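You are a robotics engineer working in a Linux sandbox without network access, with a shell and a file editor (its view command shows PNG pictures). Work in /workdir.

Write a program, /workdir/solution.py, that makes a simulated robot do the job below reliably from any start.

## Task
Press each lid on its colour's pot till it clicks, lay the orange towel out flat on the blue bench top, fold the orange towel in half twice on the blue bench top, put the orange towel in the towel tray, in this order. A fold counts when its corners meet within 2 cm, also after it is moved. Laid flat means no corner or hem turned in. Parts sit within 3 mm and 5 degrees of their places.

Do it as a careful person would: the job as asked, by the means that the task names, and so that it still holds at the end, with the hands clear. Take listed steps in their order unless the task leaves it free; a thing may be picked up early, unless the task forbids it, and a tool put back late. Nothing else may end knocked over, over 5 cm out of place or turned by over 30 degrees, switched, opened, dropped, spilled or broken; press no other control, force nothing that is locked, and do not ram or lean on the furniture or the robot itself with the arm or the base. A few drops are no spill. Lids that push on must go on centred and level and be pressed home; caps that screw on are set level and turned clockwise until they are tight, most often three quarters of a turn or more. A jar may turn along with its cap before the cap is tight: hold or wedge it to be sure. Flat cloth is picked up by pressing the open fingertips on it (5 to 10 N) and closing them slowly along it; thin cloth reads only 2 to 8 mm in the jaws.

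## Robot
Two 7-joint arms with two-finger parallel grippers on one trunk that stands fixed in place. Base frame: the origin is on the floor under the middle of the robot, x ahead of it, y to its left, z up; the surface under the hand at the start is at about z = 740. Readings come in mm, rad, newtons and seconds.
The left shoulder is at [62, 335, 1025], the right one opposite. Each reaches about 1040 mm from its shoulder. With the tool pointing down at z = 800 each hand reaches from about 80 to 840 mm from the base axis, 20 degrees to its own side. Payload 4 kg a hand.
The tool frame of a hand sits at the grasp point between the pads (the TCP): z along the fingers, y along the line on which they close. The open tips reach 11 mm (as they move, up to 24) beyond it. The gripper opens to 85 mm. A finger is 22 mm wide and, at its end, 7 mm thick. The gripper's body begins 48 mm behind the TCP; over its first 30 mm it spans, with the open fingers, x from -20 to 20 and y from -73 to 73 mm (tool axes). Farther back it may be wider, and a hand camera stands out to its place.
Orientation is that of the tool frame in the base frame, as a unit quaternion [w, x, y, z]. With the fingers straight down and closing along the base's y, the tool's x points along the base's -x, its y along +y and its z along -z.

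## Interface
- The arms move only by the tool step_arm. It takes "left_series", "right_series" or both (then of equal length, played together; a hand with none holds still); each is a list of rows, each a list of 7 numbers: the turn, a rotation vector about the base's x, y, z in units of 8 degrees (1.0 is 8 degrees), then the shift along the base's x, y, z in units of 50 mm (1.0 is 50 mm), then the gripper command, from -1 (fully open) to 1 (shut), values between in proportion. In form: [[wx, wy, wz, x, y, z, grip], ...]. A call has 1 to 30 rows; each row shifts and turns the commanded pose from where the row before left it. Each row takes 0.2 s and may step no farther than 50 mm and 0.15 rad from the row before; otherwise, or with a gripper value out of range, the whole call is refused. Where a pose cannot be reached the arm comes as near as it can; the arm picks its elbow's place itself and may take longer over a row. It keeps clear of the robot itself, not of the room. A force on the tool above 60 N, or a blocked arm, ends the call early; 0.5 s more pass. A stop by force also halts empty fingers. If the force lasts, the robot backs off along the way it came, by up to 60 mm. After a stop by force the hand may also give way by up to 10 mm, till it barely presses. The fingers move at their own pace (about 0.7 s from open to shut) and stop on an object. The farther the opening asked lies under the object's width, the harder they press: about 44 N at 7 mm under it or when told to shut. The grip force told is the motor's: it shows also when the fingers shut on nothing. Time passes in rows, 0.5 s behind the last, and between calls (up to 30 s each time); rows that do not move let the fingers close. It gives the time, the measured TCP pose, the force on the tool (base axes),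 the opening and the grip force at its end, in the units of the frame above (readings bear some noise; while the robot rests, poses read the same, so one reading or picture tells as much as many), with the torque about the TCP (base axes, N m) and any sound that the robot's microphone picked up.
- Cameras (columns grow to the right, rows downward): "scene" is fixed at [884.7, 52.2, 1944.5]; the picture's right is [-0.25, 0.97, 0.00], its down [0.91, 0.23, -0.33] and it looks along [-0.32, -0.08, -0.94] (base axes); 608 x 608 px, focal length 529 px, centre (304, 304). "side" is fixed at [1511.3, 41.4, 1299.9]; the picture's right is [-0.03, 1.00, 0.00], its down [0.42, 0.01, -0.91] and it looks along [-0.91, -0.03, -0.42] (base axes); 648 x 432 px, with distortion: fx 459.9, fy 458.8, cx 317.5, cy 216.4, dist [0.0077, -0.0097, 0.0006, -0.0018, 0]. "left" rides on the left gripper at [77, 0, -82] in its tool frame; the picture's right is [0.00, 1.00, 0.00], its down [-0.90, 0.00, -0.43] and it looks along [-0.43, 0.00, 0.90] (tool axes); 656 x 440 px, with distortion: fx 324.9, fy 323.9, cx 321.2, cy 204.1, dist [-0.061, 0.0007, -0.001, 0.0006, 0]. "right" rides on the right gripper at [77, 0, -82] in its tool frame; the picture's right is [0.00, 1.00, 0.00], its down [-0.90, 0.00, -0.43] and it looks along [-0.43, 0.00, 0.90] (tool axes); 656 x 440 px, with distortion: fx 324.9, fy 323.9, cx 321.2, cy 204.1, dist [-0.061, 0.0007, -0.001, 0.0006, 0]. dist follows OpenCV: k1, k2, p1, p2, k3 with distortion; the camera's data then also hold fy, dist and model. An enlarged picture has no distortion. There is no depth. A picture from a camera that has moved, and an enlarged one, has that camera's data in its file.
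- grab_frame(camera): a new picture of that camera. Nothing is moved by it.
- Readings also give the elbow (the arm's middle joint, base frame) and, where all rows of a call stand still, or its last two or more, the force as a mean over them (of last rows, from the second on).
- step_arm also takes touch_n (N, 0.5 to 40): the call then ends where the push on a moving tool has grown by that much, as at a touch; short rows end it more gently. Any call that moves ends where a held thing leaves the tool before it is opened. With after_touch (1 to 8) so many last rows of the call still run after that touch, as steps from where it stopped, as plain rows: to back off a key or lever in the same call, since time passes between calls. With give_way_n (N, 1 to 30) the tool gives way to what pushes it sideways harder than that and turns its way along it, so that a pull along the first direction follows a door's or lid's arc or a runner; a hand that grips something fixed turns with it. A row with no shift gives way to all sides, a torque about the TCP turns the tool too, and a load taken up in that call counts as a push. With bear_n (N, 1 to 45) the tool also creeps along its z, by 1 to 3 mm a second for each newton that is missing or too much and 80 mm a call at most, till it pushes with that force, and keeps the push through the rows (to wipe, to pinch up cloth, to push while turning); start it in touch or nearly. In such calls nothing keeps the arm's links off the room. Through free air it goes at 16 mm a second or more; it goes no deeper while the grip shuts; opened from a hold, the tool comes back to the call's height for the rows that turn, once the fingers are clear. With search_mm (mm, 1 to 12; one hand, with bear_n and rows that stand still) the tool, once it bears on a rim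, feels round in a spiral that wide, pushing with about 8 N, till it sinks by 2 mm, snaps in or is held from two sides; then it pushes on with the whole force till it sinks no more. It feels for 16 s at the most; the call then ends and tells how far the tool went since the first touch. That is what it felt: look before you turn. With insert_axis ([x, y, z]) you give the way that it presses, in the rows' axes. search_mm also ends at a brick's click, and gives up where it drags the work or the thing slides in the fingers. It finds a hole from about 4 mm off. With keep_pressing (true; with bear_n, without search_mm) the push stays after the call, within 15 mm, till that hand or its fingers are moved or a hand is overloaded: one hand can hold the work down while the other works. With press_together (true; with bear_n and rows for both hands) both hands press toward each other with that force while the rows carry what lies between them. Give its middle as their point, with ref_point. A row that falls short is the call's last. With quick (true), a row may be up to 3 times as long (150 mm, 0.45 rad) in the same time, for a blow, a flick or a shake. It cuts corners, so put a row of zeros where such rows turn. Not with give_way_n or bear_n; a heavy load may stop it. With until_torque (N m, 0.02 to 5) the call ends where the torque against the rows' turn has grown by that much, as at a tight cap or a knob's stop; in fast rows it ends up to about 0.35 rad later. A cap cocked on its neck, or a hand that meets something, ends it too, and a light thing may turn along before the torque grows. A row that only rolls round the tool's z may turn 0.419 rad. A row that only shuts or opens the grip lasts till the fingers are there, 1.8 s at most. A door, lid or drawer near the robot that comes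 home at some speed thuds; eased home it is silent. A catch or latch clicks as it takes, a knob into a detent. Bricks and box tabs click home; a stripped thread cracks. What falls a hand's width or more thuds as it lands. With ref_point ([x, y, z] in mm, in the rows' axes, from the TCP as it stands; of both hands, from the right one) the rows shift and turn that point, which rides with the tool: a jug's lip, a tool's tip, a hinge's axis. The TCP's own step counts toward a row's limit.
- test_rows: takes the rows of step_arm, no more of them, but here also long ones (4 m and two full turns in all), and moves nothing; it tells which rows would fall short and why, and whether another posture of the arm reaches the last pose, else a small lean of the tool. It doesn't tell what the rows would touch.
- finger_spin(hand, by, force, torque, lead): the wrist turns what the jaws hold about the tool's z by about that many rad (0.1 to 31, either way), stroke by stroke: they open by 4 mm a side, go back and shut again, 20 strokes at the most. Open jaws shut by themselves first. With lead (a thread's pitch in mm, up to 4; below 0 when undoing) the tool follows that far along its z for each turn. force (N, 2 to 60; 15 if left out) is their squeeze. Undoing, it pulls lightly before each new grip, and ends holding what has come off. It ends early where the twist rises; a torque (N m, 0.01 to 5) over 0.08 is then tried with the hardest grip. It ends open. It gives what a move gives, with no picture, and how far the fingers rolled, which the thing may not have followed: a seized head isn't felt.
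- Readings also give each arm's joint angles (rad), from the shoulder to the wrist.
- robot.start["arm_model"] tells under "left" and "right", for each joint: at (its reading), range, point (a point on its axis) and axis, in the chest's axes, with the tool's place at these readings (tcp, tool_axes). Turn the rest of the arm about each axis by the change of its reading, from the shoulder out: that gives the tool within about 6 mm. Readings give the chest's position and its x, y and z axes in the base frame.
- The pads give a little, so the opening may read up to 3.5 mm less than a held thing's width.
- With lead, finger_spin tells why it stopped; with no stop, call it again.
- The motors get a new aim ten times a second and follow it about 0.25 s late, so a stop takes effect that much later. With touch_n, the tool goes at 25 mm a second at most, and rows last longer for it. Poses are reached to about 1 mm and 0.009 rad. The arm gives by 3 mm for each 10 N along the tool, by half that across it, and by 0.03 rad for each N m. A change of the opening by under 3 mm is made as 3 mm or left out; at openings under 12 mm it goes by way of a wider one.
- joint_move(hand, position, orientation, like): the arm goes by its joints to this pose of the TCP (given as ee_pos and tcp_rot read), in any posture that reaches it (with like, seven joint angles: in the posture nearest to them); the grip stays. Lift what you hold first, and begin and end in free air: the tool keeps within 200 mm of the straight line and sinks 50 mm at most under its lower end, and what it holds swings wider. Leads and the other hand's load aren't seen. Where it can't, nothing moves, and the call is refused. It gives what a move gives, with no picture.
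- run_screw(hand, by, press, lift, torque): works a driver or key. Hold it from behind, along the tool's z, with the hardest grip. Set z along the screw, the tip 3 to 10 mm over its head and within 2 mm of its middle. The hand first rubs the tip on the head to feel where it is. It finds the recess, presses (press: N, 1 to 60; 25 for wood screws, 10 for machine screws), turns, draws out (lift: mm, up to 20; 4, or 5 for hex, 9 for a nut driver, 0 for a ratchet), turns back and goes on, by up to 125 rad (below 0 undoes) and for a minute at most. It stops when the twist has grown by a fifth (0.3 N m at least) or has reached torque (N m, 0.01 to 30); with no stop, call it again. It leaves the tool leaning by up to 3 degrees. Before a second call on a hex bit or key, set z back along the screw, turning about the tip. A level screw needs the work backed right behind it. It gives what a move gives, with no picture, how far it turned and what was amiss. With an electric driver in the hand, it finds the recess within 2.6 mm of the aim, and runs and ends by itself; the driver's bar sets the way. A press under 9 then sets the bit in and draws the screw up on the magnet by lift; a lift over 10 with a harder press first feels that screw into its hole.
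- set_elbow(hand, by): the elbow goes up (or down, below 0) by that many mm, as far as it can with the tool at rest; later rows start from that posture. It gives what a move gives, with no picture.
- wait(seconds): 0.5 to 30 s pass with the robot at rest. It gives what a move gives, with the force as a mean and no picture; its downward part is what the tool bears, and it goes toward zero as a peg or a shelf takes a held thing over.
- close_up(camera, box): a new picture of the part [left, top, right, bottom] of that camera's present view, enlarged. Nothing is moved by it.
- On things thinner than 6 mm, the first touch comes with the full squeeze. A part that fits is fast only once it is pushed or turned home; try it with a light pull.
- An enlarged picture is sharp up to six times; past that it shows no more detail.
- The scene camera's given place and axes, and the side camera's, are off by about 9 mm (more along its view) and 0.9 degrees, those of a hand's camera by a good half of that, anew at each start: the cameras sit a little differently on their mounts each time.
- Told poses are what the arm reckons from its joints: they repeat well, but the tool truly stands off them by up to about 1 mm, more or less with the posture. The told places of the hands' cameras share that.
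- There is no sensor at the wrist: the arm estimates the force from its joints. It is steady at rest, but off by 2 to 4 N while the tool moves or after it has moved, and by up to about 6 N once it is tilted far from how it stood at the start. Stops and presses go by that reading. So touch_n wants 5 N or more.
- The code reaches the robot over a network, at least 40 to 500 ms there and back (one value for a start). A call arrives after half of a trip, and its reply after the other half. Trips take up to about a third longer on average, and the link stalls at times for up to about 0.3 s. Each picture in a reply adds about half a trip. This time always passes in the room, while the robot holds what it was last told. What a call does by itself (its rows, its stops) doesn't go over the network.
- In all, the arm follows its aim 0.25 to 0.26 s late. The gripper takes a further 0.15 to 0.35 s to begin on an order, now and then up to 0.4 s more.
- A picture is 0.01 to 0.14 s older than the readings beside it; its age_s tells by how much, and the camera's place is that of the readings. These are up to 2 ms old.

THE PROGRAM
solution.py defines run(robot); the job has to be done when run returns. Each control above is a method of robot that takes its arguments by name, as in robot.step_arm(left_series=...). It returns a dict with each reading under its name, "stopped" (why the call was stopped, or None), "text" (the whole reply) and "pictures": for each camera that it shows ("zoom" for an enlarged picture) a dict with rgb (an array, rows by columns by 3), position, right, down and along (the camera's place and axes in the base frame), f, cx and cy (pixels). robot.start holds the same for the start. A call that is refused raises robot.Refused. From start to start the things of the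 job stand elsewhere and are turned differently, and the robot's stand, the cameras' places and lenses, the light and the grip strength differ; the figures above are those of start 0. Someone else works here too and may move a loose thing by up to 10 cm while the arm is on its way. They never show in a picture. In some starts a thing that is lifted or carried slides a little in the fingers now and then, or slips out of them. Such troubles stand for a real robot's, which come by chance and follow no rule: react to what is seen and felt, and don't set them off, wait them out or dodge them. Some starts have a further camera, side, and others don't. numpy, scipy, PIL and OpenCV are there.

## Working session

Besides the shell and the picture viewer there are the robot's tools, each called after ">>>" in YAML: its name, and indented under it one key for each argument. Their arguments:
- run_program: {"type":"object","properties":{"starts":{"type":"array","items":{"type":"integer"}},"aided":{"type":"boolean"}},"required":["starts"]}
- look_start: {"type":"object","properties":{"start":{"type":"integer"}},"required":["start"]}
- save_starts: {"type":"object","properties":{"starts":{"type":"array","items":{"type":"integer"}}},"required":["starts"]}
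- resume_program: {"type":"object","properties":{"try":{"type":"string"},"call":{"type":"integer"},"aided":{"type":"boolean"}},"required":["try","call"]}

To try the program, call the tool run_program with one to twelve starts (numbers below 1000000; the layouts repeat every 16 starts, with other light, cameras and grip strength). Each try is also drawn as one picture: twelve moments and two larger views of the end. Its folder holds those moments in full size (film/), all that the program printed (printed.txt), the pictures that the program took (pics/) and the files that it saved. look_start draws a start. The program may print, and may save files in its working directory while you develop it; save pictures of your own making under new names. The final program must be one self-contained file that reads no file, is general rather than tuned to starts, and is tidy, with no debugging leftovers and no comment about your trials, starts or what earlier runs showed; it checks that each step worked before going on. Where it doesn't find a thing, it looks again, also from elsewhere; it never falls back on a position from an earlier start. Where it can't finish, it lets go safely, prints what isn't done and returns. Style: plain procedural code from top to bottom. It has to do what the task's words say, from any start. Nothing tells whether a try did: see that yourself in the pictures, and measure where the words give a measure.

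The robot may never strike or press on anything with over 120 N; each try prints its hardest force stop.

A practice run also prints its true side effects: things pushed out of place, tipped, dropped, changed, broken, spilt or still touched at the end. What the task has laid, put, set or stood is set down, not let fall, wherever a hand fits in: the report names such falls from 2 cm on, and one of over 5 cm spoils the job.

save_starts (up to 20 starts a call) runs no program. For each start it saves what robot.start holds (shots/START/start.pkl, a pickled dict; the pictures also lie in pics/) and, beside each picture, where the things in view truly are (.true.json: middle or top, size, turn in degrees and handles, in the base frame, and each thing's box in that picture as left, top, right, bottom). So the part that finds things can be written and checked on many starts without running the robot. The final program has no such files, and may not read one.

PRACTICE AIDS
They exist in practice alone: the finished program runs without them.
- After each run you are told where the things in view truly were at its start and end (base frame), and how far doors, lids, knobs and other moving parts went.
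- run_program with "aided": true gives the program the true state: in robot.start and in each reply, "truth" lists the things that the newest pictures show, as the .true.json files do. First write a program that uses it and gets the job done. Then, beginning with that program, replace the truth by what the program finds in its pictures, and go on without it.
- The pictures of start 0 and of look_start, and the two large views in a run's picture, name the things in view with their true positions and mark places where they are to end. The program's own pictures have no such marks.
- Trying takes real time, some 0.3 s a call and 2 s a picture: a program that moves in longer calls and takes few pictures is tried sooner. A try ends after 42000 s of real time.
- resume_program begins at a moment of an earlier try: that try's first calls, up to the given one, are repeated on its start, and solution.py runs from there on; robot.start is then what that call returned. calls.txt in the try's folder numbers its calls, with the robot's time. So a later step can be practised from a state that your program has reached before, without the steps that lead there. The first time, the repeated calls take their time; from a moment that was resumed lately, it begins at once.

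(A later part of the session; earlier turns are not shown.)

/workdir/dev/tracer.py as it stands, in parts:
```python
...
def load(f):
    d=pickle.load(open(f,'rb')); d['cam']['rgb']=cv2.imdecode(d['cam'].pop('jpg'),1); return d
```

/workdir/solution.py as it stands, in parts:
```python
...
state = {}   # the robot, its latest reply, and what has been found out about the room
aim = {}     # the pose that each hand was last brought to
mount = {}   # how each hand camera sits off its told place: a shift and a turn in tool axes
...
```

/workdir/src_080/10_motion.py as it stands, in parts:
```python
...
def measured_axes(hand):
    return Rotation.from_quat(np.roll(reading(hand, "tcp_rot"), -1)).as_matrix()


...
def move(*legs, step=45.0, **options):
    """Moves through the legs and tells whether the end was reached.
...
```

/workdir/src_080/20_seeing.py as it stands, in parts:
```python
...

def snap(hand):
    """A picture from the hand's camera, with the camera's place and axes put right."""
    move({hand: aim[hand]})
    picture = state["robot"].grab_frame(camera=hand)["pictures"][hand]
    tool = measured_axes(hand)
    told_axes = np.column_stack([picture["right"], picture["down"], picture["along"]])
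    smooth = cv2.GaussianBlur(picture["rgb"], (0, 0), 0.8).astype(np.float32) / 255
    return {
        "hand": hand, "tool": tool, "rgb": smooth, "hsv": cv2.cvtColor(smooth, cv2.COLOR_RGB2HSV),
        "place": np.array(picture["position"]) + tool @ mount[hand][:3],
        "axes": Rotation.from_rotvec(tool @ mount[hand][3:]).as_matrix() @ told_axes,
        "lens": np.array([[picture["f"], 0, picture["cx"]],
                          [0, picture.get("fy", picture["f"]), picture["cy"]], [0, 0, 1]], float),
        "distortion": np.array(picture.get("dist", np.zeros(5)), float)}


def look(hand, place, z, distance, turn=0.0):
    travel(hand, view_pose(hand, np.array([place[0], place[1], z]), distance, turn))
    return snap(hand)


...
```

```bash
cd /workdir && cat build.py dev/common.py dev/expB.py dev/exp37.py dev/two.sh dev/story.py dev/shots.py
```

```text
"""build.py [final] [runfile]: joins src/*.py into solution.py"""
import sys,glob,re
final='final' in sys.argv
alt=[a for a in sys.argv[1:] if a.endswith('.py')]
files=sorted(glob.glob('/workdir/src/[0-9]*.py'))
text=''.join(open(f).read() for f in files)+''.join('\n\n'+open(f).read() for f in alt)
if final: text=''.join(l for l in text.splitlines(True) if not l.rstrip().endswith('#dev'))
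else: text=text.replace('import cv2\n',"import sys; sys.path.insert(0,'/workdir/dev')\nfrom tracer import Trace\nnote=lambda *a:None\nimport cv2\n",1)
open('/workdir/solution.py','w').write(text)
compile(text,'solution.py','exec'); print(len(text.splitlines()),'lines')
def truth(name):
    for t in state['reply'].get('truth',[]):
        if t['name']==name: return t
def own(): return np.array(truth('orange towel')['own_corners'])
def dev_zone():
    import os,json,glob
    n=int(os.getcwd().split('start')[-1]); state['n']=n; T={}
    for f in sorted(glob.glob(f'/workdir/shots/{n%16}/pics/*.true.json')):
        d=json.load(open(f)); T.update({t['name']:t for t in (d if isinstance(d,list) else d['things'])})
    b=T['blue bench top']['top']; t=T['tray']; a=np.radians(t['yaw'])
    edge=t['top'][1]-120*abs(np.sin(a))-150*abs(np.cos(a))
    state['near']=b[0]-359; state['middle']=(edge+b[1]-270)/2; state['T']=T; state['rack']=(np.array([state['near']+199,b[1]-300]),heading(0),np.array([152,30]))
    state['tray']=(np.array(t['top'][:2]),heading(wrap(t['yaw']+90,180)),np.array([150,120])); state['twist']={h:180 for h in HANDS}; state['deadline']=1e9
def dev_start(robot,resume=False):
    import pickle
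    robot = Trace(robot); globals()['note'] = robot.note
    if resume:
        state.update(robot=robot,reply=robot.start,told='')
        for h in HANDS:
            aim[h]=pose((0,0),0,bearing(h,reading(h,'ee_pos'))+180,0 if thickness(h)<12 else thickness(h)); adopt_measured_pose(h)
    else: take_over(robot)
    dev_zone(); M=pickle.load(open('/workdir/dev/mounts.pkl','rb'))
    if state['n'] in M: mount.update(M[state['n']])
    elif not resume: survey()
def rel(tag,mid=None,line=None):
    if mid is None: mid,_,line=held_line()
    o=own(); a=heading(line); note('REL',tag,[(round((p[:2]-mid)@a),round((p[:2]-mid)@left_of(a)),round(p[2]-740)) for p in o],'most',round(max(length(p-q) for p in o for q in o)),'flat',round(max(length((p-q)[:2]) for p in o for q in o)),'top',truth('orange towel')['top_z'],[(thickness(h),float(reading(h,'grasp_force')),float(reading(h,'ft_force')[2])) for h in HANDS])
def pics():
    for h in HANDS: state['robot'].grab_frame(camera=h)
    side_view()
def slant_pose(hand,target,distance,extra,turn=0):
    out=bearing(hand,target)+turn; at=pose((0,0),0,out+180,OPEN,(23+extra)*heading(out))
    at[:3]=target-tool_axes(at)@(CAMERA_PLACE+distance*SIGHT_LINE); return at
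def zoom(hand,target,half=55):
    v=snap(hand); c=to_pixels(v,target)[0]; c=np.clip(c,[half*1.5,half],[655-half*1.5,439-half])
    state['robot'].close_up(camera=hand,box=[int(c[0]-half*1.5),int(c[1]-half),int(c[0]+half*1.5),int(c[1]+half)])
def moved(tag,o0):
    note('MOVED',tag,np.round(own()-o0).astype(int).tolist(),'top',truth('orange towel')['top_z'],[(thickness(h),float(reading(h,'grasp_force'))) for h in HANDS],np.round(fingertips('right'),1))
def side_zoom(target,half=45):
    if 'side' not in state['cams']: return
    p=state['cams']['side']; d=np.array(target)-p['position']; z=d@np.array(p['along'])
    c=np.array([p['cx']+p['f']*(d@np.array(p['right']))/z,p['cy']+p['f']*(d@np.array(p['down']))/z])
    state['robot'].close_up(camera='side',box=[int(c[0]-half*1.5),int(c[1]-half),int(c[0]+half*1.5),int(c[1]+half)])
def cams(robot):
    state['cams']={}
    for c in ('side','scene'):
        try: state['cams'][c]=state['robot'].grab_frame(camera=c)['pictures'][c]
        except state['robot'].Refused: pass
TOWEL_TIME = 450
def report(tag):
    for t in state['reply'].get('truth', []):
        if t['name'] == 'orange towel':
            o = np.array(t['own_corners']); d = lambda i, j: round(length(o[i] - o[j]))
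            note('REPORT', tag, 'hems', d(0, 1), d(3, 2), 'sides', d(0, 3), d(1, 2), 'diag', d(0, 2), d(1, 3), 'top', t['top_z'], 'open', t['lies_open'], np.round(o - [0, 0, 740]).astype(int).tolist())
    if tag in ('eased','hanging','station'): side_view()
import os
def lg(tag):
    o=own(); note('LG',tag,'tips',np.round(fingertips('right')-[0,0,740]).astype(int).tolist(),np.round(fingertips('left')-[0,0,740]).astype(int).tolist(),np.round(o-[0,0,740]).astype(int).tolist(),'most',round(max(length(p-q) for p in o for q in o)),thickness('right'),thickness('left'),np.round(aim['right'][3:5]),np.round(aim['left'][3:5]))
def report(tag):
    if truth('orange towel') and tag not in('down','shut','before press','pressed'): lg(tag)
    if tag in('station','hanging') and 'side' in state['cams']: side_zoom((fingertips('left')+fingertips('right'))*[.5,.5,.25]+[0,0,370],40+(fingertips('right')[2]-740)/5)
def P(lags,ways=(-148,-24,20,62,94,92,56,26,-4),hs=(264,238,216,172,134,126,82,42,9),cuts=(4,7)):
    st=list(zip(ways,hs,lags)); c=(0,*cuts,len(st)); return tuple(tuple(st[a:b]) for a,b in zip(c,c[1:]))
V={88:dict(FOLD_PATH=P([0]*9)),89:dict(FOLD_PATH=P([11,11,11,11,11,10,6,2,0]),EDGE_DEPTH=40),90:dict(FOLD_PATH=P([6,6,6,6,6,5,3,1,0]),EDGE_DEPTH=33)}
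def run(robot):
    n=int(os.path.basename(os.getcwd()).split('_')[0])
    dev_start(robot,True); state['half width']=240; cams(robot)
    globals().update(V.get(n,{}))
    plan=overview(430,own().mean(0)[:2]+[100,0])
    try:
        plan=fold_again(plan); shape_of(plan); note('STAGE fold2')
        if n not in V: put_in_tray(plan); note('STAGE tray')
    except Lost: note('LOST',__import__('traceback').format_exc().split('File')[-2:])
#!/bin/bash
# two.sh RUN...: logs and a sheet of the zooms of these runs
cd /workdir; date; rm -f v/p_*.png
for r in "$@"; do d=$(basename runs/${r}_start*); echo $d; grep "## " runs/$d/trace.txt | cut -c1-215; tail -3 runs/$d/printed.txt; python3 dev/zs.py $d zoom ${COLS:-5} ${WID:-384} && cp v/a.png v/p_$r.png; done
python3 -c "
import cv2,glob,numpy as np
cv2.imwrite('/workdir/v/a.png',np.vstack([cv2.imread(f) for f in sorted(glob.glob('/workdir/v/p_*.png'))]))"
"""story.py RUNGLOB: the towel part of a trace, short"""
import sys,glob,re,numpy as np
for run in sorted(glob.glob('/workdir/runs/'+sys.argv[1])):
    print('==',run[14:]); t=0; n=0; on=False; tw=None; pre=None; ex=''; head=''
    for l in open(run+'/trace.txt'):
        l=l.rstrip(); m=re.search(r' t=([\d.]+)',l)
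        if m: t=float(m[1])
        if re.match(r'\d+ ',l): n=int(l.split()[0]); head=l.split()[2]
        if l.startswith('     towel'): tw=np.array(eval(l[11:l.index('open')]))
        if l.startswith('## tray'): on=True
        if not on and 'all' not in sys.argv: continue
        c=lambda x:re.sub(r'array|np.float64|\s+(?=[\s\],])|\.(?=[,\] ])|(?<=\[) +','',x)
        if l.startswith('## examine'):
            f=re.findall(r'\]\), array\(\[([^\]]*)\]',l); ex=round(max(map(float,f[0].split(','))),1) if f else None
        elif l.startswith('## pinched'):
            p=np.array(re.search(r'\[([^\]]*)\]',l)[1].split(),float); d=np.linalg.norm(tw[:,:2]-p,axis=1) if tw is not None else [0]
            w=l.split(' w ')[1].split(); print(f'   {n} t{t:.0f} pinch {l.split()[2][0]} c{np.argmin(d)}@{min(d):.0f} flaw {ex} w {w[0]} lean {w[4]} tw {w[6]}'); ex=''
        elif l.startswith('## LOST'): print(n,f't{t:.0f} LOST',re.findall(r'in (\w+)',l))
        elif l.startswith('## peaks'): print('  ',n,'peaks',re.findall(r'\), ([\d.]+), (?:np.float64\()?(-?[\d.]+)\)?, (\d+)\)',l)[:3])
        elif l.startswith('## taut'): print('  ',l[3:].split('[')[0])
        elif l.startswith('## REPORT'):
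            if 'overview' in l or 'smoothed' in l: o=eval(l[l.index('[['):]); print('  ',n,l[10:l.index('[[')],[q[2] for q in o])
        elif l.startswith('## shape'):
            x=c(l[9:]); sz=re.findall(r'\[([^\]]*)\]',x)
            if float(sz[-1].split()[0])<60 and float(x.split()[-1])<7 and x!=pre: print('      shape',x)
            pre=x
        elif l.startswith('## undist'):
            if min(eval(l[15:].replace('None','0')))<.97: print('  ',n,c(l[3:]))
        elif l.startswith(('## ACTION','## STAGE','## strip','## tray','## keeper','## strokes','REF')): print(n,f't{t:.0f}',c(l[3:])[:110])
        elif '!!' in l and 'changed by as much' not in l and 'pushes with' not in l: print('  ',n,head[:40],l.strip()[3:130])
"""shots.py cols width RUN:n[,n...] ..."""
import sys; sys.path.insert(0,'/workdir/dev')
from viz import *
import glob
cols=int(sys.argv[1]); W=int(sys.argv[2]); ims=[]
for item in sys.argv[3:]:
    run,ns=item.split(':'); run=sorted(glob.glob('/workdir/runs/*'+run))[-1]
    for n in ns.split(','):
        im=np.ascontiguousarray(load(f'{run}/shot_{int(n):03d}.pkl')['cam']['rgb'][...,::-1])
        im=cv2.resize(im,(W,int(W*.67)),interpolation=cv2.INTER_AREA); cv2.putText(im,run.split('start')[-1]+':'+n,(4,16),0,.5,(0,255,255),2); ims.append(im)
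grid(ims,cols)
```

```bash
cd /workdir && python3 - <<'E'
import re
s=open('dev/story.py').read()
s=s.replace("""if min(eval(l[15:].replace('None','0')))<.97""","""if np.min(eval(l[15:].replace('None','0')))<.97""")
open('dev/story.py','w').write(s)
E
python3 dev/story.py '080_start117'; python3 dev/story.py '080_start126'; python3 dev/story.py '080_start125'
```

```text
== 080_start117
157 t242 tray [524 332] 20 [301 241]
160 t248 strip 271.0 [-319 168]
   166 overview hems 88 211 sides 179 144 diag 134 263 top 790.0 open 0.28  [1, 11, 1, 1]
166 t252 ACTION 0 []
   174 t267 pinch l c0@43 flaw 0.9 w 2.3 lean 0 tw -170
179 t281 keeper left False 2.3 [1.2]
   187 t297 pinch r c2@28 flaw 1.1 w 2.1 lean 0 tw -161
   taut True 298 
   196 raise_elbow<lay_as_triangle<take_hem_by_ left hand out of reach, approached as far as the arm can: row 1
   199 peaks [('0.4', '0.89', '207'), ('1.2', '-0.43', '95'), ('1.3', '0.05', '286')]
   207 t335 pinch r c1@23 flaw 0.3 w 2.3 lean 0 tw -176
   taut False 257 
== 080_start126
153 t224 tray [571 273] -13 [301 228]
156 t229 strip 270.0 [-371 123]
   164 overview hems 122 195 sides 207 81 diag 93 275 top 797.0 open 0.29  [1, 1, 1, 1]
164 t250 ACTION 0 []
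   174 t279 pinch r c1@21 flaw 0.5 w 2.3 lean 0 tw -7
179 t296 keeper right True 2.3 [0.7, 2.4]
   188 t318 pinch l c3@70 flaw 0.5 w 2.0 lean 0 tw 134
   taut True 348 
   197 raise_elbow<lay_as_triangle<take_hem_by_ right hand out of reach, approached as far as the arm can: row 1
   200 peaks [('1.5', '-0.9', '26'), ('1.5', '0.89', '351'), ('1.6', '0.21', '358')]
   207 overview hems 240 159 sides 201 278 diag 47 376 top 777.0 open 0.45  [9, 1, 6, 1]
207 t357 ACTION 0 []
   216 t379 pinch r c3@63 flaw 0.8 w 3.2 lean 0 tw 9
222 t399 keeper right False 3.2 [1.5, 2.1, 2.9]
   230 t417 pinch l c1@20 flaw 1.8 w 2.0 lean 0 tw 90
   taut True 359 
   239 raise_elbow<lay_as_triangle<take_hem_by_ right hand out of reach, approached as far as the arm can: row 1
   242 peaks [('0.5', '0.97', '211'), ('1.4', '0.54', '334'), ('2.0', '-0.41', '307')]
   251 t463 pinch l c2@22 flaw 0.4 w 2.3 lean 0 tw 179
   taut False 257 
   267 overview hems 204 273 sides 249 313 diag 312 383 top 781.0 open 0.34  [1, 11, -249, -227]
      shape [354 -152] 82 [214.1 178.3] [44.7 44.5] [3.8 2.5 7.5 23.2] 5.4
267 t502 ACTION 0 []
   275 t518 pinch r c1@22 flaw 1.0 w 2.3 lean 0 tw 5
281 t537 keeper right False 2.3 [0.6, 0.8, 1.1]
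   291 overview hems 114 141 sides 176 163 diag 73 285 top 789.0 open 0.28  [2, 36, 1, 1]
291 t556 ACTION 0 []
   300 t581 pinch r c1@31 flaw 0.9 w 2.9 lean 0 tw -10
305 t596 keeper right False 2.9 []
   315 overview hems 47 34 sides 43 70 diag 36 61 top 799.0 open 0.17  [28, 46, 20, 1]
315 t615 ACTION 0 []
   323 t632 pinch r c2@8 flaw 0.9 w 3.6 lean 0 tw -166
328 t648 keeper right False 3.6 []
   338 overview hems 99 86 sides 117 106 diag 42 162 top 802.0 open 0.15  [38, 1, 45, 1]
      shape [476 -282] 60 [164.6 136.7] [10.9 27.6] [2 24.9 6.5 31.7] 6.7
338 t664 ACTION 0 []
   348 t692 pinch l c3@30 flaw 0.5 w 1.6 lean 8 tw -170
353 t707 keeper left True 1.6 [1.2, 1.8]
   361 t727 pinch r c1@36 flaw 1.1 w 2.0 lean 0 tw -56
   taut True 346 
   370 raise_elbow<lay_as_triangle<take_hem_by_ left hand out of reach, approached as far as the arm can: row 1
   373 peaks [('1.5', '-0.5', '253'), ('1.7', '0.31', '358'), ('2.1', '0.11', '56')]
   381 overview hems 235 273 sides 290 223 diag 25 409 top 771.0 open 0.52  [3, 1, 5, 4]
== 080_start125
192 t300 tray [573 151] 4 [300 240]
195 t304 strip 371.0 [-422 21]
   203 overview hems 92 205 sides 159 99 diag 100 246 top 799.0 open 0.27  [1, 27, 1, 1]
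203 t324 ACTION 0 []
   212 t347 pinch l c2@36 flaw 1.4 w 2.9 lean 18 tw -19
217 t363 keeper left False 2.3 [1.2, 1.8, 1.0]
   225 t382 pinch r c0@28 flaw 1.1 w 2.3 lean 0 tw 158
   taut False 390 
   234 raise_elbow<lay_as_triangle<take_hem_by_ left hand out of reach, approached as far as the arm can: row 1
   237 peaks [('0.5', '-0.02', '358'), ('0.5', '1.0', '204'), ('0.9', '0.65', '441')]
   246 t429 pinch r c3@24 flaw 0.4 w 2.3 lean 0 tw -178
   taut True 227 
   259 overview hems 292 281 sides 357 343 diag 448 456 top 752.0 open 0.79  [1, 2, -106, -92]
      shape [536 -188] 3 [329.4 286.6] [19.6 10.1] [2.1 1.9 2.8 5.6] 1.3
259 t463 ACTION draw
   269 overview hems 283 294 sides 434 436 diag 524 520 top 749.0 open 0.99  [1, 2, 1, 3]
      shape [605 -196] -1 [430.7 289.7] [5.8 6] [3.3 2.7 2.9 5.4] 1.2
269 t488 STAGE flat
   280 t516 pinch l c2@199 flaw  w 2.3 lean 4 tw 180
   280 t516 pinch r c3@195 flaw  w 2.3 lean 4 tw 180
   289 overview hems 296 295 sides 7 6 diag 301 290 top 751.0 open 0.51  [4, 1, 3, 7]
289 t539 STAGE fold1
      shape [508 -145] 89 [294.8 208.3] [2.3 1] [1.4 2.3 1 0.5] 1.4
   300 t563 pinch r c3@14 flaw  w 7.2 lean 8 tw -180
   300 t563 pinch l c3@186 flaw  w 2.0 lean 28 tw 82
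   320 overview hems 22 16 sides 9 20 diag 7 22 top 774.0 open 0.27  [4, 4, 1, 10]
320 t595 STAGE fold2
324 t605 tray [572 151] 4 [301 240]
      shape [499 -182] 17 [213 152.9] [13.7 9.7] [0.8 0.7 12 3.6] 2.1
   331 t618 pinch l c3@196 flaw  w 9.2 lean 6 tw 90
   339 overview hems 31 22 sides 10 19 diag 18 29 top 779.0 open 0.26  [12, 9, 5, 16]
      shape [589 160] 12 [208 154.6] [10 19.7] [2.5 0.8 16 2.4] 2.4
339 t632 LOST ['see_to_towel', 'put_in_tray']
   352 overview hems 31 22 sides 10 19 diag 18 29 top 779.0 open 0.26  [12, 9, 5, 16]
      shape [589 159] 13 [206.4 152.7] [18.7 19.5] [0.7 0.9 16.1 2.8] 1.8
352 t658 ACTION 0 []
   361 ease_up<pinch<take_corner stopped in row 6 (right hand): the held thing left the tool; the commanded pose is now the measured one
   361 t681 pinch r c3@195 flaw 0.5 w 0.0 lean 26 tw -155
   373 t711 pinch r c3@184 flaw 1.0 w 2.9 lean 26 tw -154
379 t729 keeper right True 2.3 []
   389 overview hems 6 57 sides 67 39 diag 41 71 top 805.0 open 0.14  [2, 1, 1, 1]
389 t745 ACTION 0 []
   397 t764 pinch r c1@34 flaw 1.3 w 3.6 lean 0 tw 166
403 t784 keeper right False 3.2 []
   413 overview hems 169 110 sides 39 31 diag 147 131 top 809.0 open 0.14  [50, 11, 1, 48]
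```

```bash
cd /workdir && grep -n -A14 "## taut False" runs/080_start117/trace.txt | cut -c1-220 | head -60; grep -n -A22 "## taut False" runs/080_start126/trace.txt | cut -c1-220 | head -60; ls runs/080_start117 runs/080_start117/film | head -80
```

```text
503:## taut False 257 [ 0.7 -1.9 -1.9] [ 1.2  1.3 -0.2]
504-211 step carry<lay_from_hem<spread_towel left_=12 right=12 t=347.8 real=694
505-     l [791.1, 58.5, 1161.5] F=[-0.8, -2.5, -0.2] w=2.3 g=37.0 q=[0.3, 0.8, -0.2, 0.6, 0.2, 1.1, 1.3]
506-     r [792.9, -206.4, 1162.5] F=[-0.7, 0.7, 0.0] w=2.3 g=36.7 q=[0.4, 0.7, 0.7, 0.6, -0.6, 1.3, 1.5]
507-     towel [[769, 36, 1034], [811, -220, 1124], [792, -67, 806], [834, 71, 871]] open=0.11 top=1157.0
508-212 grab side_view<lay_from_hem<spread_towel<see_to_towel camer=side
509-213 step carry<lay_from_hem<spread_towel left_=30 right=30 t=354.6 real=733
510-     l [266.1, 54.6, 786.9] F=[0.5, -1.2, -1.2] w=2.3 g=36.7 q=[0.8, 0.5, -0.2, 2.2, 0.2, 0.3, 0.7]
511-     r [266.6, -203.3, 788.7] F=[1.6, 1.4, 0.6] w=2.3 g=36.3 q=[0.9, 0.5, 0.5, 2.5, -0.7, 0.4, 1.7]
512-     towel [[325, 39, 741], [261, -221, 749], [594, -94, 741], [499, 121, 747]] open=0.62 top=781.0
513-214 step carry<lay_from_hem<spread_towel left_=2 right=2 t=355.6 real=739
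514-     l [222.0, 55.1, 776.4] F=[1.5, -1.3, 0.3] w=2.3 g=36.3 q=[0.9, 0.5, -0.2, 2.3, 0.2, 0.2, 0.6]
515-     r [225.2, -201.1, 778.7] F=[0.7, 0.7, -0.8] w=2.3 g=36.5 q=[1.0, 0.5, 0.5, 2.5, -0.6, 0.5, 1.6]
516-     towel [[201, 41, 647], [215, -222, 741], [552, -101, 741], [475, 133, 745]] open=0.68 top=770.0
517-## REPORT laid hems 280 246 sides 305 358 diag 390 440 top 770.0 open 0.68 [[201, 41, -93], [215, -222, 1], [552, -101, 1], [475, 133, 5]]
622:## taut False 257 [ 0.5 -0.5 -0.4] [0.  0.4 1.9]
623-255 step carry<lay_from_hem<spread_towel left_=13 right=13 t=476.2 real=1054
624-     l [789.1, 11.1, 1161.5] F=[0.4, -0.2, 0.8] w=2.3 g=28.6 q=[0.3, 0.8, -0.3, 0.6, 0.2, 1.1, 1.1]
625-     r [792.2, -253.1, 1163.8] F=[0.7, 1.7, 1.0] w=2.9 g=22.6 q=[0.2, 0.7, 0.2, 0.6, -0.2, 1.3, -1.8]
626-     towel [[768, -230, 893], [808, -151, 811], [812, 20, 1125], [787, -246, 1075]] open=0.13 top=1166.0
627-256 grab side_view<lay_from_hem<spread_towel<see_to_towel camer=side
628-257 step carry<lay_from_hem<spread_towel left_=30 right=30 t=483.1 real=1086
629-     l [263.6, 5.2, 788.6] F=[1.0, -0.5, -0.4] w=2.3 g=29.5 q=[0.8, 0.6, -0.2, 2.1, 0.3, 0.5, 0.3]
630-     r [266.2, -251.4, 789.1] F=[-0.1, 0.2, 1.6] w=2.9 g=22.8 q=[0.4, 0.5, 0.1, 2.5, -0.1, 0.4, -2.0]
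631-     towel [[415, -235, 741], [585, -137, 748], [255, 24, 751], [324, -243, 746]] open=0.58 top=785.0
632-258 step carry<lay_from_hem<spread_towel left_=2 right=2 t=484.3 real=1092
633-     l [219.2, 5.7, 777.6] F=[1.1, 1.6, 0.7] w=2.3 g=28.7 q=[1.0, 0.6, -0.2, 2.2, 0.3, 0.4, 0.2]
634-     r [225.8, -250.8, 779.6] F=[0.2, 0.9, 1.1] w=2.9 g=23.2 q=[0.5, 0.5, 0.1, 2.4, -0.1, 0.4, -2.0]
635-     towel [[372, -235, 741], [558, -142, 751], [211, 23, 739], [227, -251, 680]] open=0.61 top=781.0
636-## REPORT laid hems 208 281 sides 158 384 diag 304 356 top 781.0 open 0.61 [[372, -235, 1], [558, -142, 11], [211, 23, -1], [227, -251, -60]]
637-259 step set_opening<let_go<lay_from_hem left_=1 right=1 t=486.1 real=1099
638-     l [219.2, 6.3, 777.7] F=[0.8, 1.5, 0.7] w=50.4 g=0.0 q=[0.9, 0.6, -0.2, 2.2, 0.3, 0.4, 0.2]
639-     r [226.0, -250.8, 779.4] F=[0.1, 0.6, 1.0] w=50.1 g=0.1 q=[0.5, 0.5, 0.1, 2.4, -0.1, 0.4, -2.0]
640-     towel [[326, -224, 741], [443, -57, 751], [259, -47, 491], [313, -313, 516]] open=0.33 top=781.0
641-260 step withdraw<let_go<lay_from_hem left_=3 right=3 t=487.4 real=1102
642-     l [219.6, 8.0, 828.0] F=[0.9, 0.4, 0.7] w=50.4 g=0.0 q=[0.9, 0.5, -0.3, 2.1, 0.2, 0.5, 0.2]
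643-     r [238.0, -246.3, 828.1] F=[-0.3, 1.8, 0.9] w=50.1 g=0.0 q=[0.5, 0.4, 0.1, 2.4, -0.1, 0.7, -2.1]
644-     towel [[326, -224, 741], [443, -57, 751], [279, -48, 491], [297, -318, 513]] open=0.33 top=781.0
runs/080_start117:
calls.txt
film
film.png
pics
printed.txt
shot_005.pkl
shot_008.pkl
shot_011.pkl
shot_014.pkl
shot_017.pkl
shot_020.pkl
shot_023.pkl
shot_026.pkl
shot_029.pkl
shot_032.pkl
shot_037.pkl
shot_040.pkl
shot_043.pkl
shot_046.pkl
shot_049.pkl
shot_053.pkl
shot_056.pkl
shot_059.pkl
shot_062.pkl
shot_065.pkl
shot_070.pkl
shot_085.pkl
shot_088.pkl
shot_093.pkl
shot_108.pkl
shot_111.pkl
shot_116.pkl
shot_133.pkl
shot_136.pkl
shot_141.pkl
shot_157.pkl
shot_160.pkl
shot_163.pkl
shot_166.pkl
shot_169.pkl
shot_179.pkl
shot_182.pkl
shot_191.pkl
shot_199.pkl
shot_202.pkl
shot_212.pkl
shot_220.pkl
shot_223.pkl
shot_227.pkl
shot_231.pkl
shot_234.pkl
shot_238.pkl
solution.py
trace.txt

runs/080_start117/film:
00_0s.png
01_27s.png
02_45s.png
03_71s.png
04_90s.png
05_119s.png
06_141s.png
07_192s.png
08_228s.png
09_287s.png
10_342s.png
11_409s.png
```

```bash
cd /workdir && cat dev/tracer.py; grep -h -c "REPORT laid" runs/0[5-8]*/trace.txt | paste -sd+ | bc
```

```text
"""Development wrapper: writes each call, its reply and the truth to trace.txt; keeps pictures with their state."""
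import numpy as np, time, pickle, sys, builtins, cv2
class Trace:
    def __init__(s,robot):
        s.r=robot; s.start=robot.start; s.Refused=robot.Refused; s.f=open('trace.txt','w',buffering=1); s.n=0; s.t0=time.time(); s.state=robot.start
    def note(s,*a): s.f.write('## '+' '.join(map(str,a))+'\n')
    def __getattr__(s,name):
        def call(**kw):
            try: r=getattr(s.r,name)(**kw)
            except s.Refused as e:
                s.f.write(f'REFUSED {name} {e}\n'); raise
            s.n+=1
            opts={k:(len(v) if k.endswith('series') else v) for k,v in kw.items() if k not in('like','orientation')}
            fr=sys._getframe(1); who=[]
            while fr and fr.f_code.co_name!='run' and len(who)<4: who.append(fr.f_code.co_name); fr=fr.f_back
            line=f"{s.n} {name[:4]} {'<'.join(w for w in who if w not in('move','<genexpr>'))} {' '.join(f'{k[:5]}={v}' for k,v in opts.items())}"
            if 'time' in r:
                s.state=r
                line+=f" t={r['time']} real={time.time()-s.t0:.0f}"
                for h in('left','right'):
                    if h+'_series' in kw or kw.get('hand')==h: line+=f"\n     {h[0]} {r[h+'_ee_pos']} F={r[h+'_ft_force']} w={r[h+'_gripper_width']} g={r[h+'_grasp_force']} q={np.round(r[h+'_joint angles'],1).tolist()}"
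                ex=[l for l in r['text'].split('\n') if not l.startswith(('time','left_','right_','chest')) and 'joints allow' not in l and not l.startswith('stops so far')]
                if ex: line+='\n     !! '+' | '.join(ex)
                for t in r.get('truth',[]):
                    if t['name']=='orange towel':
                        x=f"\n     towel {np.round(t['own_corners']).astype(int).tolist()} open={t['lies_open']} top={t['top_z']}"
                        if x!=getattr(s,'__dict__').get('lt'): line+=x; s.lt=x
                    elif 'lid' in t['name']:
                        x=(t['centre'],t['tilt'])
                        if x!=s.__dict__.get(t['name']): line+=f"\n     {t['name']} {x}"; s.__dict__[t['name']]=x
            elif name=='test_rows': line+=' '+r['text']
            for c,p in r['pictures'].items():
                q={k:v for k,v in p.items() if k!='rgb'}; q['jpg']=cv2.imencode('.png',p['rgb'])[1]
                pickle.dump(dict(mount=dict(sys._getframe(1).f_globals.get('mount',{})),cam=q,camera=kw.get('camera'),who=who,truth=r.get('truth'),state={k:v for k,v in s.state.items() if k not in('pictures','text')}),open(f'shot_{s.n:03d}.pkl','wb'))
            s.f.write(line+'\n')
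            return r
        return call
def load(f):
    d=pickle.load(open(f,'rb')); d['cam']['rgb']=cv2.imdecode(d['cam'].pop('jpg'),1); return dbash: bc: command not found
```

```bash
cd /workdir && cat > dev/laystat.py <<'E'
import glob,re,sys,numpy as np
for run in sorted(glob.glob('/workdir/runs/'+sys.argv[1])):
    try: L=open(run+'/trace.txt').read().split('\n')
    except: continue
    kind='?'
    for i,l in enumerate(L):
        if l.startswith('## ACTION'): kind='bare' 
        if l.startswith('## keeper'): kind='keep '+l.split()[3]
        if l.startswith('## REPORT laid') and 'lay_from_hem' in ''.join(L[i-5:i]):
            op=l.split('open')[1].split()[0]
            aft=[x for x in L[i+1:i+40] if x.startswith('## REPORT overview')]
            z=[q[2] for q in eval(aft[0][aft[0].index('[['):])] if aft else 'GONE'
            nxt=[x[3:20] for x in L[i+1:i+400] if x.startswith(('## ACTION','## STAGE'))][:3]
            print(run[14:],kind,'open',op,'after',aft and aft[0].split('open')[1].split()[0],z,nxt)
E
python3 dev/laystat.py '0[6-8]*' | cut -c1-200; python3 - <<'E'
import pickle,numpy as np
for n in range(16):
    s=pickle.load(open(f'/workdir/shots/{n}/start.pkl','rb')); p=s['pictures']['scene']
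    print(n,np.round(p['position']),np.round(p['along'],2),p['rgb'].shape,round(p['f']),p.get('dist') is not None,'side' in s['pictures'])
E
```

```text
080_start112 keep True open 0.87 after 0.77 [6, 2, -87, -94] ['ACTION draw', 'ACTION draw', 'ACTION smooth']
080_start112 bare open 0.92 after 0.8 [6, 2, -91, -96] ['ACTION draw', 'STAGE flat', 'STAGE fold1']
080_start113 keep True open 0.9 after 0.79 [14, 1, -91, -93] ['ACTION draw', 'STAGE flat', 'STAGE fold1']
080_start114 bare open 0.81 after 0.71 [1, 1, -135, -117] ['ACTION draw', 'STAGE flat', 'STAGE fold1']
080_start114 keep True open 0.92 after 0.8 [-92, -94, 1, 1] ['ACTION draw', 'STAGE flat', 'STAGE fold1']
080_start115 keep True open 0.92 after 0.9 [-46, -46, 1, 7] ['ACTION draw', 'STAGE flat', 'STAGE fold1']
080_start116 keep True open 0.9 after 0.78 [1, 1, -93, -92] ['ACTION draw', 'ACTION smooth']
080_start117 keep False open 0.68 after [] GONE []
080_start120 keep True open 0.89 after 0.89 [12, 2, -44, -48] ['ACTION draw', 'ACTION smooth', 'ACTION 0 [[(array']
080_start120 bare open 0.93 after 0.9 [11, 2, -53, -50] ['ACTION draw', 'ACTION smooth', 'ACTION 1 [[(array']
080_start120 bare open 0.93 after 0.91 [11, 2, -49, -48] ['ACTION draw', 'ACTION smooth', 'ACTION 2 [[(array']
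080_start120 bare open 0.92 after 0.91 [11, 2, -49, -49] ['ACTION draw', 'ACTION smooth', 'ACTION 3 [[(array']
080_start120 keep True open 0.83 after 0.82 [-73, -60, 1, 1] ['ACTION draw', 'STAGE flat', 'STAGE fold1']
080_start122 bare open 0.61 after 0.54 [1, 30, -101, -79] ['ACTION 1 []', 'ACTION draw', 'ACTION draw']
080_start122 keep True open 0.9 after 0.77 [-90, -104, 25, 20] ['ACTION draw', 'ACTION draw', 'ACTION smooth']
080_start124 keep True open 0.9 after 0.79 [14, 1, -90, -93] ['ACTION draw', 'STAGE flat', 'STAGE fold1']
080_start125 keep False open 0.83 after 0.79 [1, 2, -106, -92] ['ACTION draw', 'STAGE flat', 'STAGE fold1']
080_start126 keep False open 0.61 after 0.34 [1, 11, -249, -227] ['ACTION 0 []', 'ACTION 0 []', 'ACTION 0 []']
0 [ 885.   52. 1944.] [-0.32 -0.08 -0.94] (608, 608, 3) 529 False True
1 [ 767.  297. 1948.] [-0.19 -0.16 -0.97] (608, 608, 3) 467 False True
2 [ 765.  135. 1977.] [-0.21 -0.07 -0.98] (608, 608, 3) 548 False True
3 [ 118.   39. 1959.] [ 0.3  -0.   -0.95] (608, 608, 3) 536 False True
4 [ 761. -324. 2244.] [-0.17  0.26 -0.95] (608, 608, 3) 755 False True
5 [ 898. -293. 2228.] [-0.25  0.21 -0.95] (608, 608, 3) 670 False True
6 [ 659. -316. 1900.] [-0.13  0.26 -0.96] (608, 608, 3) 515 False True
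7 [ 839. -349. 2259.] [-0.17  0.22 -0.96] (608, 608, 3) 691 False True
8 [ 705. -202. 2277.] [-0.14  0.08 -0.99] (608, 608, 3) 608 False True
9 [ 795.    4. 1915.] [-0.16 -0.04 -0.99] (608, 608, 3) 452 False True
10 [ 677. -193. 1982.] [-0.08  0.09 -0.99] (608, 608, 3) 467 False True
11 [ 746.  -23. 1979.] [-0.16 -0.05 -0.99] (608, 608, 3) 425 False True
12 [ 606. -448. 1951.] [-0.04  0.26 -0.96] (608, 608, 3) 531 False True
13 [ 562.   80. 1983.] [ 0.03 -0.2  -0.98] (608, 608, 3) 494 False True
14 [ 453.  145. 1977.] [ 0.09 -0.14 -0.99] (608, 608, 3) 544 False True
15 [ 870.  -83. 1923.] [-0.29  0.03 -0.96] (608, 608, 3) 440 False True
```

View /workdir/runs/080_start125/film.png

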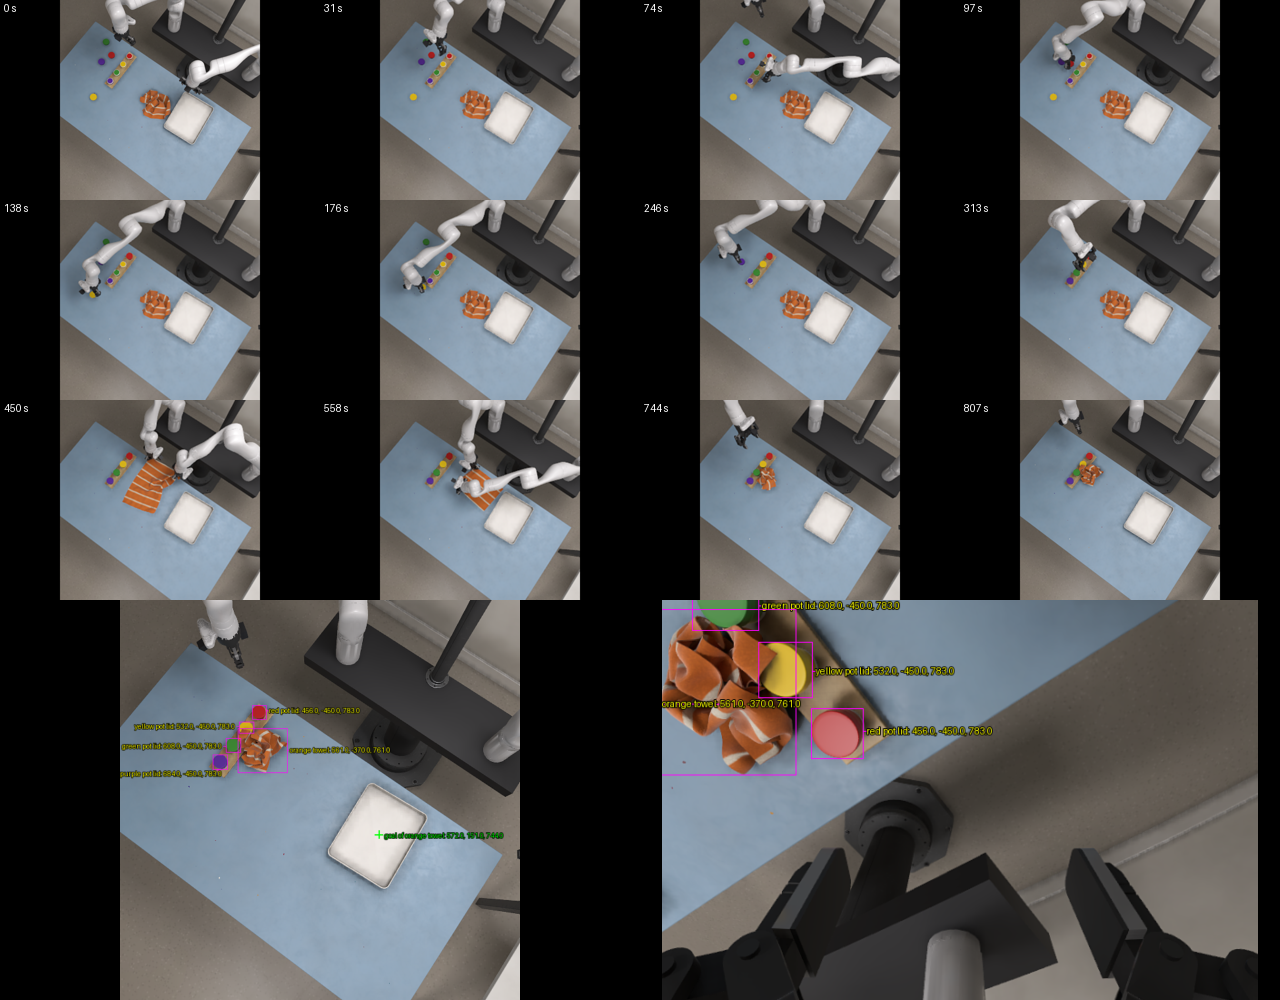

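```bash
cd /workdir && cat runs/080_start125/printed.txt; sed -n '/^389 /,/^413 /p' runs/080_start125/trace.txt | cut -c1-200 | grep -v "^     [lr] " | head -90; ls shots | tr '\n' ' '
```

```text
Stopped, as the towel could not be laid out flat in time. Not done: spreading and folding the towel and putting it in the tray
389 grab snap<look<look_down<overview camer=right
## REPORT overview hems 6 57 sides 67 39 diag 41 71 top 805.0 open 0.14 [[597, -320, 2], [591, -322, 1], [595, -361, 1], [652, -358, 1]]
## shape [ 599. -376.] 58 [147.8 122.2] [45.2 75.7] [ 0.9 30.2 38.5  9.5] 9.4
## ACTION 0 []
390 step cross<travel<look right=29 t=751.7 real=1581
391 step snap<look<take_corner right=1 t=752.5 real=1581
392 grab snap<look<take_corner<take_hold camer=right
## examine right [ 685. -338.] [(array([ 676., -343.]), array([1.27, 0.76, 0.63, 0.07, 0.21, 0.  ])), (array([ 658., -313.]), array([2.9 , 1.02, 0.  , 1.29, 0.  , 0.  ]))]
393 step cross<travel right=8 t=756.0 real=1587
     towel [[598, -320, 742], [591, -322, 741], [595, -361, 741], [652, -358, 741]] open=0.14 top=806.0
394 step touch_down<pinch<take_corner right=2 t=757.2 real=1591
     towel [[597, -320, 742], [591, -322, 741], [595, -362, 741], [652, -358, 741]] open=0.14 top=809.0
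395 step touch_down<pinch<take_corner right=5 touch=6 t=758.8 real=1599
     !! stopped in row 5 (right hand): the force on the tool changed by as much as was asked; the commanded pose now lies on the row's line, as far along as the tool got
     towel [[597, -320, 742], [591, -323, 741], [595, -362, 741], [652, -358, 741]] open=0.14 top=812.0
396 step work_fingers<pinch<take_corner right=10 bear_=9 t=761.9 real=1618
     towel [[606, -323, 742], [601, -327, 741], [603, -366, 741], [661, -364, 741]] open=0.14 top=815.0
397 step ease_up<pinch<take_corner right=6 t=764.3 real=1632
     towel [[605, -323, 741], [607, -332, 741], [606, -370, 741], [665, -370, 741]] open=0.13 top=814.0
## pinched right [ 639. -344.] w 3.6 g 34.7 lean 0 twist 166
398 step carry<trail_out<take_hem_by_triangle right=30 t=771.1 real=1667
     towel [[571, -114, 1087], [566, -47, 975], [567, -44, 1025], [550, -127, 1153]] open=0.1 top=1234.0
399 step carry<trail_out<take_hem_by_triangle right=8 t=773.4 real=1677
     towel [[566, -86, 1149], [528, -25, 1029], [529, -23, 1078], [554, -103, 1216]] open=0.1 top=1293.0
400 step carry<trail_out<take_hem_by_triangle right=19 t=777.9 real=1700
     towel [[548, -447, 790], [503, -301, 746], [493, -332, 741], [547, -467, 833]] open=0.15 top=912.0
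401 step cross<travel<look left_=19 t=782.5 real=1723
     towel [[548, -447, 790], [503, -301, 746], [493, -332, 741], [550, -469, 834]] open=0.15 top=913.0
402 step snap<look<trail_out left_=1 t=784.1 real=1730
     towel [[548, -447, 790], [503, -301, 746], [493, -332, 741], [550, -469, 833]] open=0.15 top=913.0
403 grab snap<look<trail_out<take_hem_by_triangle camer=left
## trailing []
## keeper right False 3.2 []
404 step cross<travel<park left_=19 t=789.1 real=1757
     towel [[548, -447, 790], [503, -301, 746], [493, -332, 741], [551, -469, 834]] open=0.15 top=913.0
405 step leave_lying<take_hem_by_triangle<spread_towel right=5 t=790.8 real=1766
     towel [[551, -453, 790], [499, -301, 750], [494, -330, 741], [552, -408, 795]] open=0.13 top=806.0
406 step set_opening<let_go<leave_lying right=1 t=793.3 real=1781
     towel [[544, -459, 790], [498, -301, 751], [494, -330, 741], [537, -418, 789]] open=0.14 top=804.0
407 step withdraw<let_go<leave_lying right=3 t=795.3 real=1785
     towel [[544, -459, 790], [498, -301, 751], [494, -330, 741], [534, -421, 788]] open=0.14 top=809.0
408 step cross<travel<look right=8 t=797.6 real=1787
409 step snap<look<look_down right=1 t=799.3 real=1787
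410 grab snap<look<look_down<overview camer=right
411 step cross<travel<look right=5 t=801.2 real=1789
412 step snap<look<look_down right=1 t=802.1 real=1790
413 grab snap<look<look_down<overview camer=right
0 1 10 11 12 13 14 15 16 17 18 19 2 20 21 22 23 24 25 26 27 28 29 3 30 31 32 33 4 48 5 6 64 7 8 9 
```

>>> save_starts:
  starts: [112,113,114,115,116,117,120,122,124,125,126,127]

```text
shots/112: start.pkl, pics/000_scene.true.json, pics/000_right.true.json, pics/000_left.true.json, pics/000_side.true.json
shots/113: start.pkl, pics/000_scene.true.json, pics/000_right.true.json, pics/000_left.true.json, pics/000_side.true.json
shots/114: start.pkl, pics/000_scene.true.json, pics/000_right.true.json, pics/000_left.true.json, pics/000_side.true.json
shots/115: start.pkl, pics/000_scene.true.json, pics/000_right.true.json, pics/000_left.true.json, pics/000_side.true.json
shots/116: start.pkl, pics/000_scene.true.json, pics/000_right.true.json, pics/000_left.true.json, pics/000_side.true.json
shots/117: start.pkl, pics/000_scene.true.json, pics/000_right.true.json, pics/000_left.true.json, pics/000_side.true.json
shots/120: start.pkl, pics/000_scene.true.json, pics/000_right.true.json, pics/000_left.true.json, pics/000_side.true.json
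shots/122: start.pkl, pics/000_scene.true.json, pics/000_right.true.json, pics/000_left.true.json, pics/000_side.true.json
shots/124: start.pkl, pics/000_scene.true.json, pics/000_right.true.json, pics/000_left.true.json, pics/000_side.true.json
shots/125: start.pkl, pics/000_scene.true.json, pics/000_right.true.json, pics/000_left.true.json, pics/000_side.true.json
shots/126: start.pkl, pics/000_scene.true.json, pics/000_right.true.json, pics/000_left.true.json, pics/000_side.true.json
shots/127: start.pkl, pics/000_scene.true.json, pics/000_right.true.json, pics/000_left.true.json, pics/000_side.true.json
```

```bash
cd /workdir && cp -r src src_095 && python3 - <<'E'
import re
def sub(f,a,b):
    s=open('src/'+f).read(); assert s.count(a)==1,(f,a,s.count(a)); open('src/'+f,'w').write(s.replace(a,b))
sub('20_seeing.py','''def snap(hand):
    """A picture from the hand's camera, with the camera's place and axes put right."""
    move({hand: aim[hand]})
    picture = state["robot"].grab_frame(camera=hand)["pictures"][hand]
    tool = measured_axes(hand)
''','''def view_from(camera, shift=(0, 0, 0), turn=(0, 0, 0)):
    """A new picture, with the camera's told place and axes put right by a shift and a turn."""
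    picture = state["robot"].grab_frame(camera=camera)["pictures"][camera]
''')
sub('20_seeing.py','''        "hand": hand, "tool": tool, "rgb": smooth, "hsv": cv2.cvtColor(smooth, cv2.COLOR_RGB2HSV),
        "place": np.array(picture["position"]) + tool @ mount[hand][:3],
        "axes": Rotation.from_rotvec(tool @ mount[hand][3:]).as_matrix() @ told_axes,
''','''        "rgb": smooth, "hsv": cv2.cvtColor(smooth, cv2.COLOR_RGB2HSV),
        "place": np.array(picture["position"]) + shift, "axes": Rotation.from_rotvec(turn).as_matrix() @ told_axes,
''')
sub('20_seeing.py','''def look(hand, place''','''def snap(hand):
    move({hand: aim[hand]})
    tool = measured_axes(hand)
    return dict(view_from(hand, tool @ mount[hand][:3], tool @ mount[hand][3:]), tool=tool)


def look(hand, place''')
E
grep -n '\["hand"\]' src/*.py; python3 -c "
from PIL import Image; print(Image.open('/workdir/runs/080_start125/film/08_450s.png').size)"; cat dev/viz.py | head -40
```

```text
(640, 400)
import sys,glob,json,os; sys.path.insert(0,'/workdir'); sys.path.insert(0,'/workdir/dev')
import numpy as np, cv2, importlib, pickle
import solution as s
from tracer import load
s.state.setdefault("near",200)
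from scipy.spatial.transform import Rotation
def mkview(p,rgb,tool=np.eye(3),m=np.zeros(6)):
    sm=cv2.GaussianBlur(rgb,(0,0),.8).astype(np.float32)/255
    return dict(rgb=sm,hsv=cv2.cvtColor(sm,cv2.COLOR_RGB2HSV),tool=tool,place=np.array(p['position'])+tool@m[:3],axes=Rotation.from_rotvec(tool@m[3:]).as_matrix()@np.column_stack([p['right'],p['down'],p['along']]),
      lens=np.array([[p['f'],0,p['cx']],[0,p.get('fy',p['f']),p['cy']],[0,0,1]],float),distortion=np.array(p.get('dist',np.zeros(5)),float))
def shot(f):
    d=load(f); h=d['camera']; m=np.zeros(6); tool=np.eye(3)
    if h in s.HANDS:
        tool=Rotation.from_quat(np.roll(d['state'][h+'_tcp_rot'],-1)).as_matrix(); m=d.get('mount',{}).get(h,m)
    v=mkview(d['cam'],d['cam']['rgb'],tool,m); v['hand']=h; v['truth']={t['name']:t for t in d.get('truth') or []}; v['who']=d['who']; v['name']=f.split('/')[-2][4:].replace('start','s')+':'+f[-7:-4]
    return v
def draw(v,size=600,plan=None,centre=None,span=None):
    plan=plan or s.plan_of(v); im=np.ascontiguousarray((plan['rgb'][...,::-1]*255).astype(np.uint8))
    P=lambda p:(int(round(p[1]-s.PLAN_ORIGIN[1])),int(round(p[0]-s.PLAN_ORIGIN[0])))
    for p in plan['outline']: im[P(p)[::-1]]=(255,0,0)
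    for c in s.corners_of(plan):
        col=(0,255,0) if c['flaw']<1 else (0,0,255)
        cv2.line(im,P(c['tip']),P(c['tip']+45*c['hem']),col,2); cv2.line(im,P(c['tip']),P(c['tip']+45*c['side']),col,1)
        cv2.putText(im,f"{c['flaw']:.1f}/{np.argmax(c['flaws'])}",P(c['tip']-c['inward']*22+[0,-22]),0,.5,(0,0,0),2)
    t=v.get('truth',{}).get('orange towel')
    if t:
        for i,c in enumerate(t['own_corners']): cv2.circle(im,P(c),4,(255,0,255),-1 if c[2]<752 else 1)
    if centre is None:
        a=v['axes'][:,2]; centre=(v['place']+a*(742-v['place'][2])/a[2])[:2]
    span=span or min(700,(v['place'][2]-740)*1.6)
    k=size/span; c=P(centre); im=cv2.warpAffine(im,np.array([[k,0,size/2-k*c[0]],[0,k,size/2-k*c[1]]]),(size,size))
    cv2.putText(im,v.get('name',''),(4,16),0,.5,(0,255,255),2)
    return im
def grid(ims,cols,out='/workdir/v/a.png'):
    ims=list(ims)
    while len(ims)%cols: ims.append(ims[0]*0)
    cv2.imwrite(out,np.vstack([np.hstack(ims[i:i+cols]) for i in range(0,len(ims),cols)]))
```

```bash
cd /workdir && sed -n 15,45p src/20_seeing.py && ls src_095 && ls runs | tail -3
```

```text
def view_from(camera, shift=(0, 0, 0), turn=(0, 0, 0)):
    """A new picture, with the camera's told place and axes put right by a shift and a turn."""
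    picture = state["robot"].grab_frame(camera=camera)["pictures"][camera]
    told_axes = np.column_stack([picture["right"], picture["down"], picture["along"]])
    smooth = cv2.GaussianBlur(picture["rgb"], (0, 0), 0.8).astype(np.float32) / 255
    return {
        "rgb": smooth, "hsv": cv2.cvtColor(smooth, cv2.COLOR_RGB2HSV),
        "place": np.array(picture["position"]) + shift, "axes": Rotation.from_rotvec(turn).as_matrix() @ told_axes,
        "lens": np.array([[picture["f"], 0, picture["cx"]],
                          [0, picture.get("fy", picture["f"]), picture["cy"]], [0, 0, 1]], float),
        "distortion": np.array(picture.get("dist", np.zeros(5)), float)}


def snap(hand):
    move({hand: aim[hand]})
    tool = measured_axes(hand)
    return dict(view_from(hand, tool @ mount[hand][:3], tool @ mount[hand][3:]), tool=tool)


def look(hand, place, z, distance, turn=0.0):
    travel(hand, view_pose(hand, np.array([place[0], place[1], z]), distance, turn))
    return snap(hand)


def on_level(view, pixels, z):
    """Where the rays through these pixels meet the level z."""
    flat = cv2.undistortPoints(np.reshape(pixels, (-1, 1, 2)).astype(float), view["lens"], view["distortion"])
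    rays = np.column_stack([flat[:, 0], np.ones(len(flat))]) @ view["axes"].T
    return view["place"][:2] + rays[:, :2] * (z - view["place"][2]) / np.minimum(rays[:, 2:], -0.05)
10_motion.py
20_seeing.py
30_lids.py
35_bench.py
40_towelsight.py
50_handling.py
60_spread.py
70_fold.py
90_run.py
093_start113
094_start113
095_start113
```

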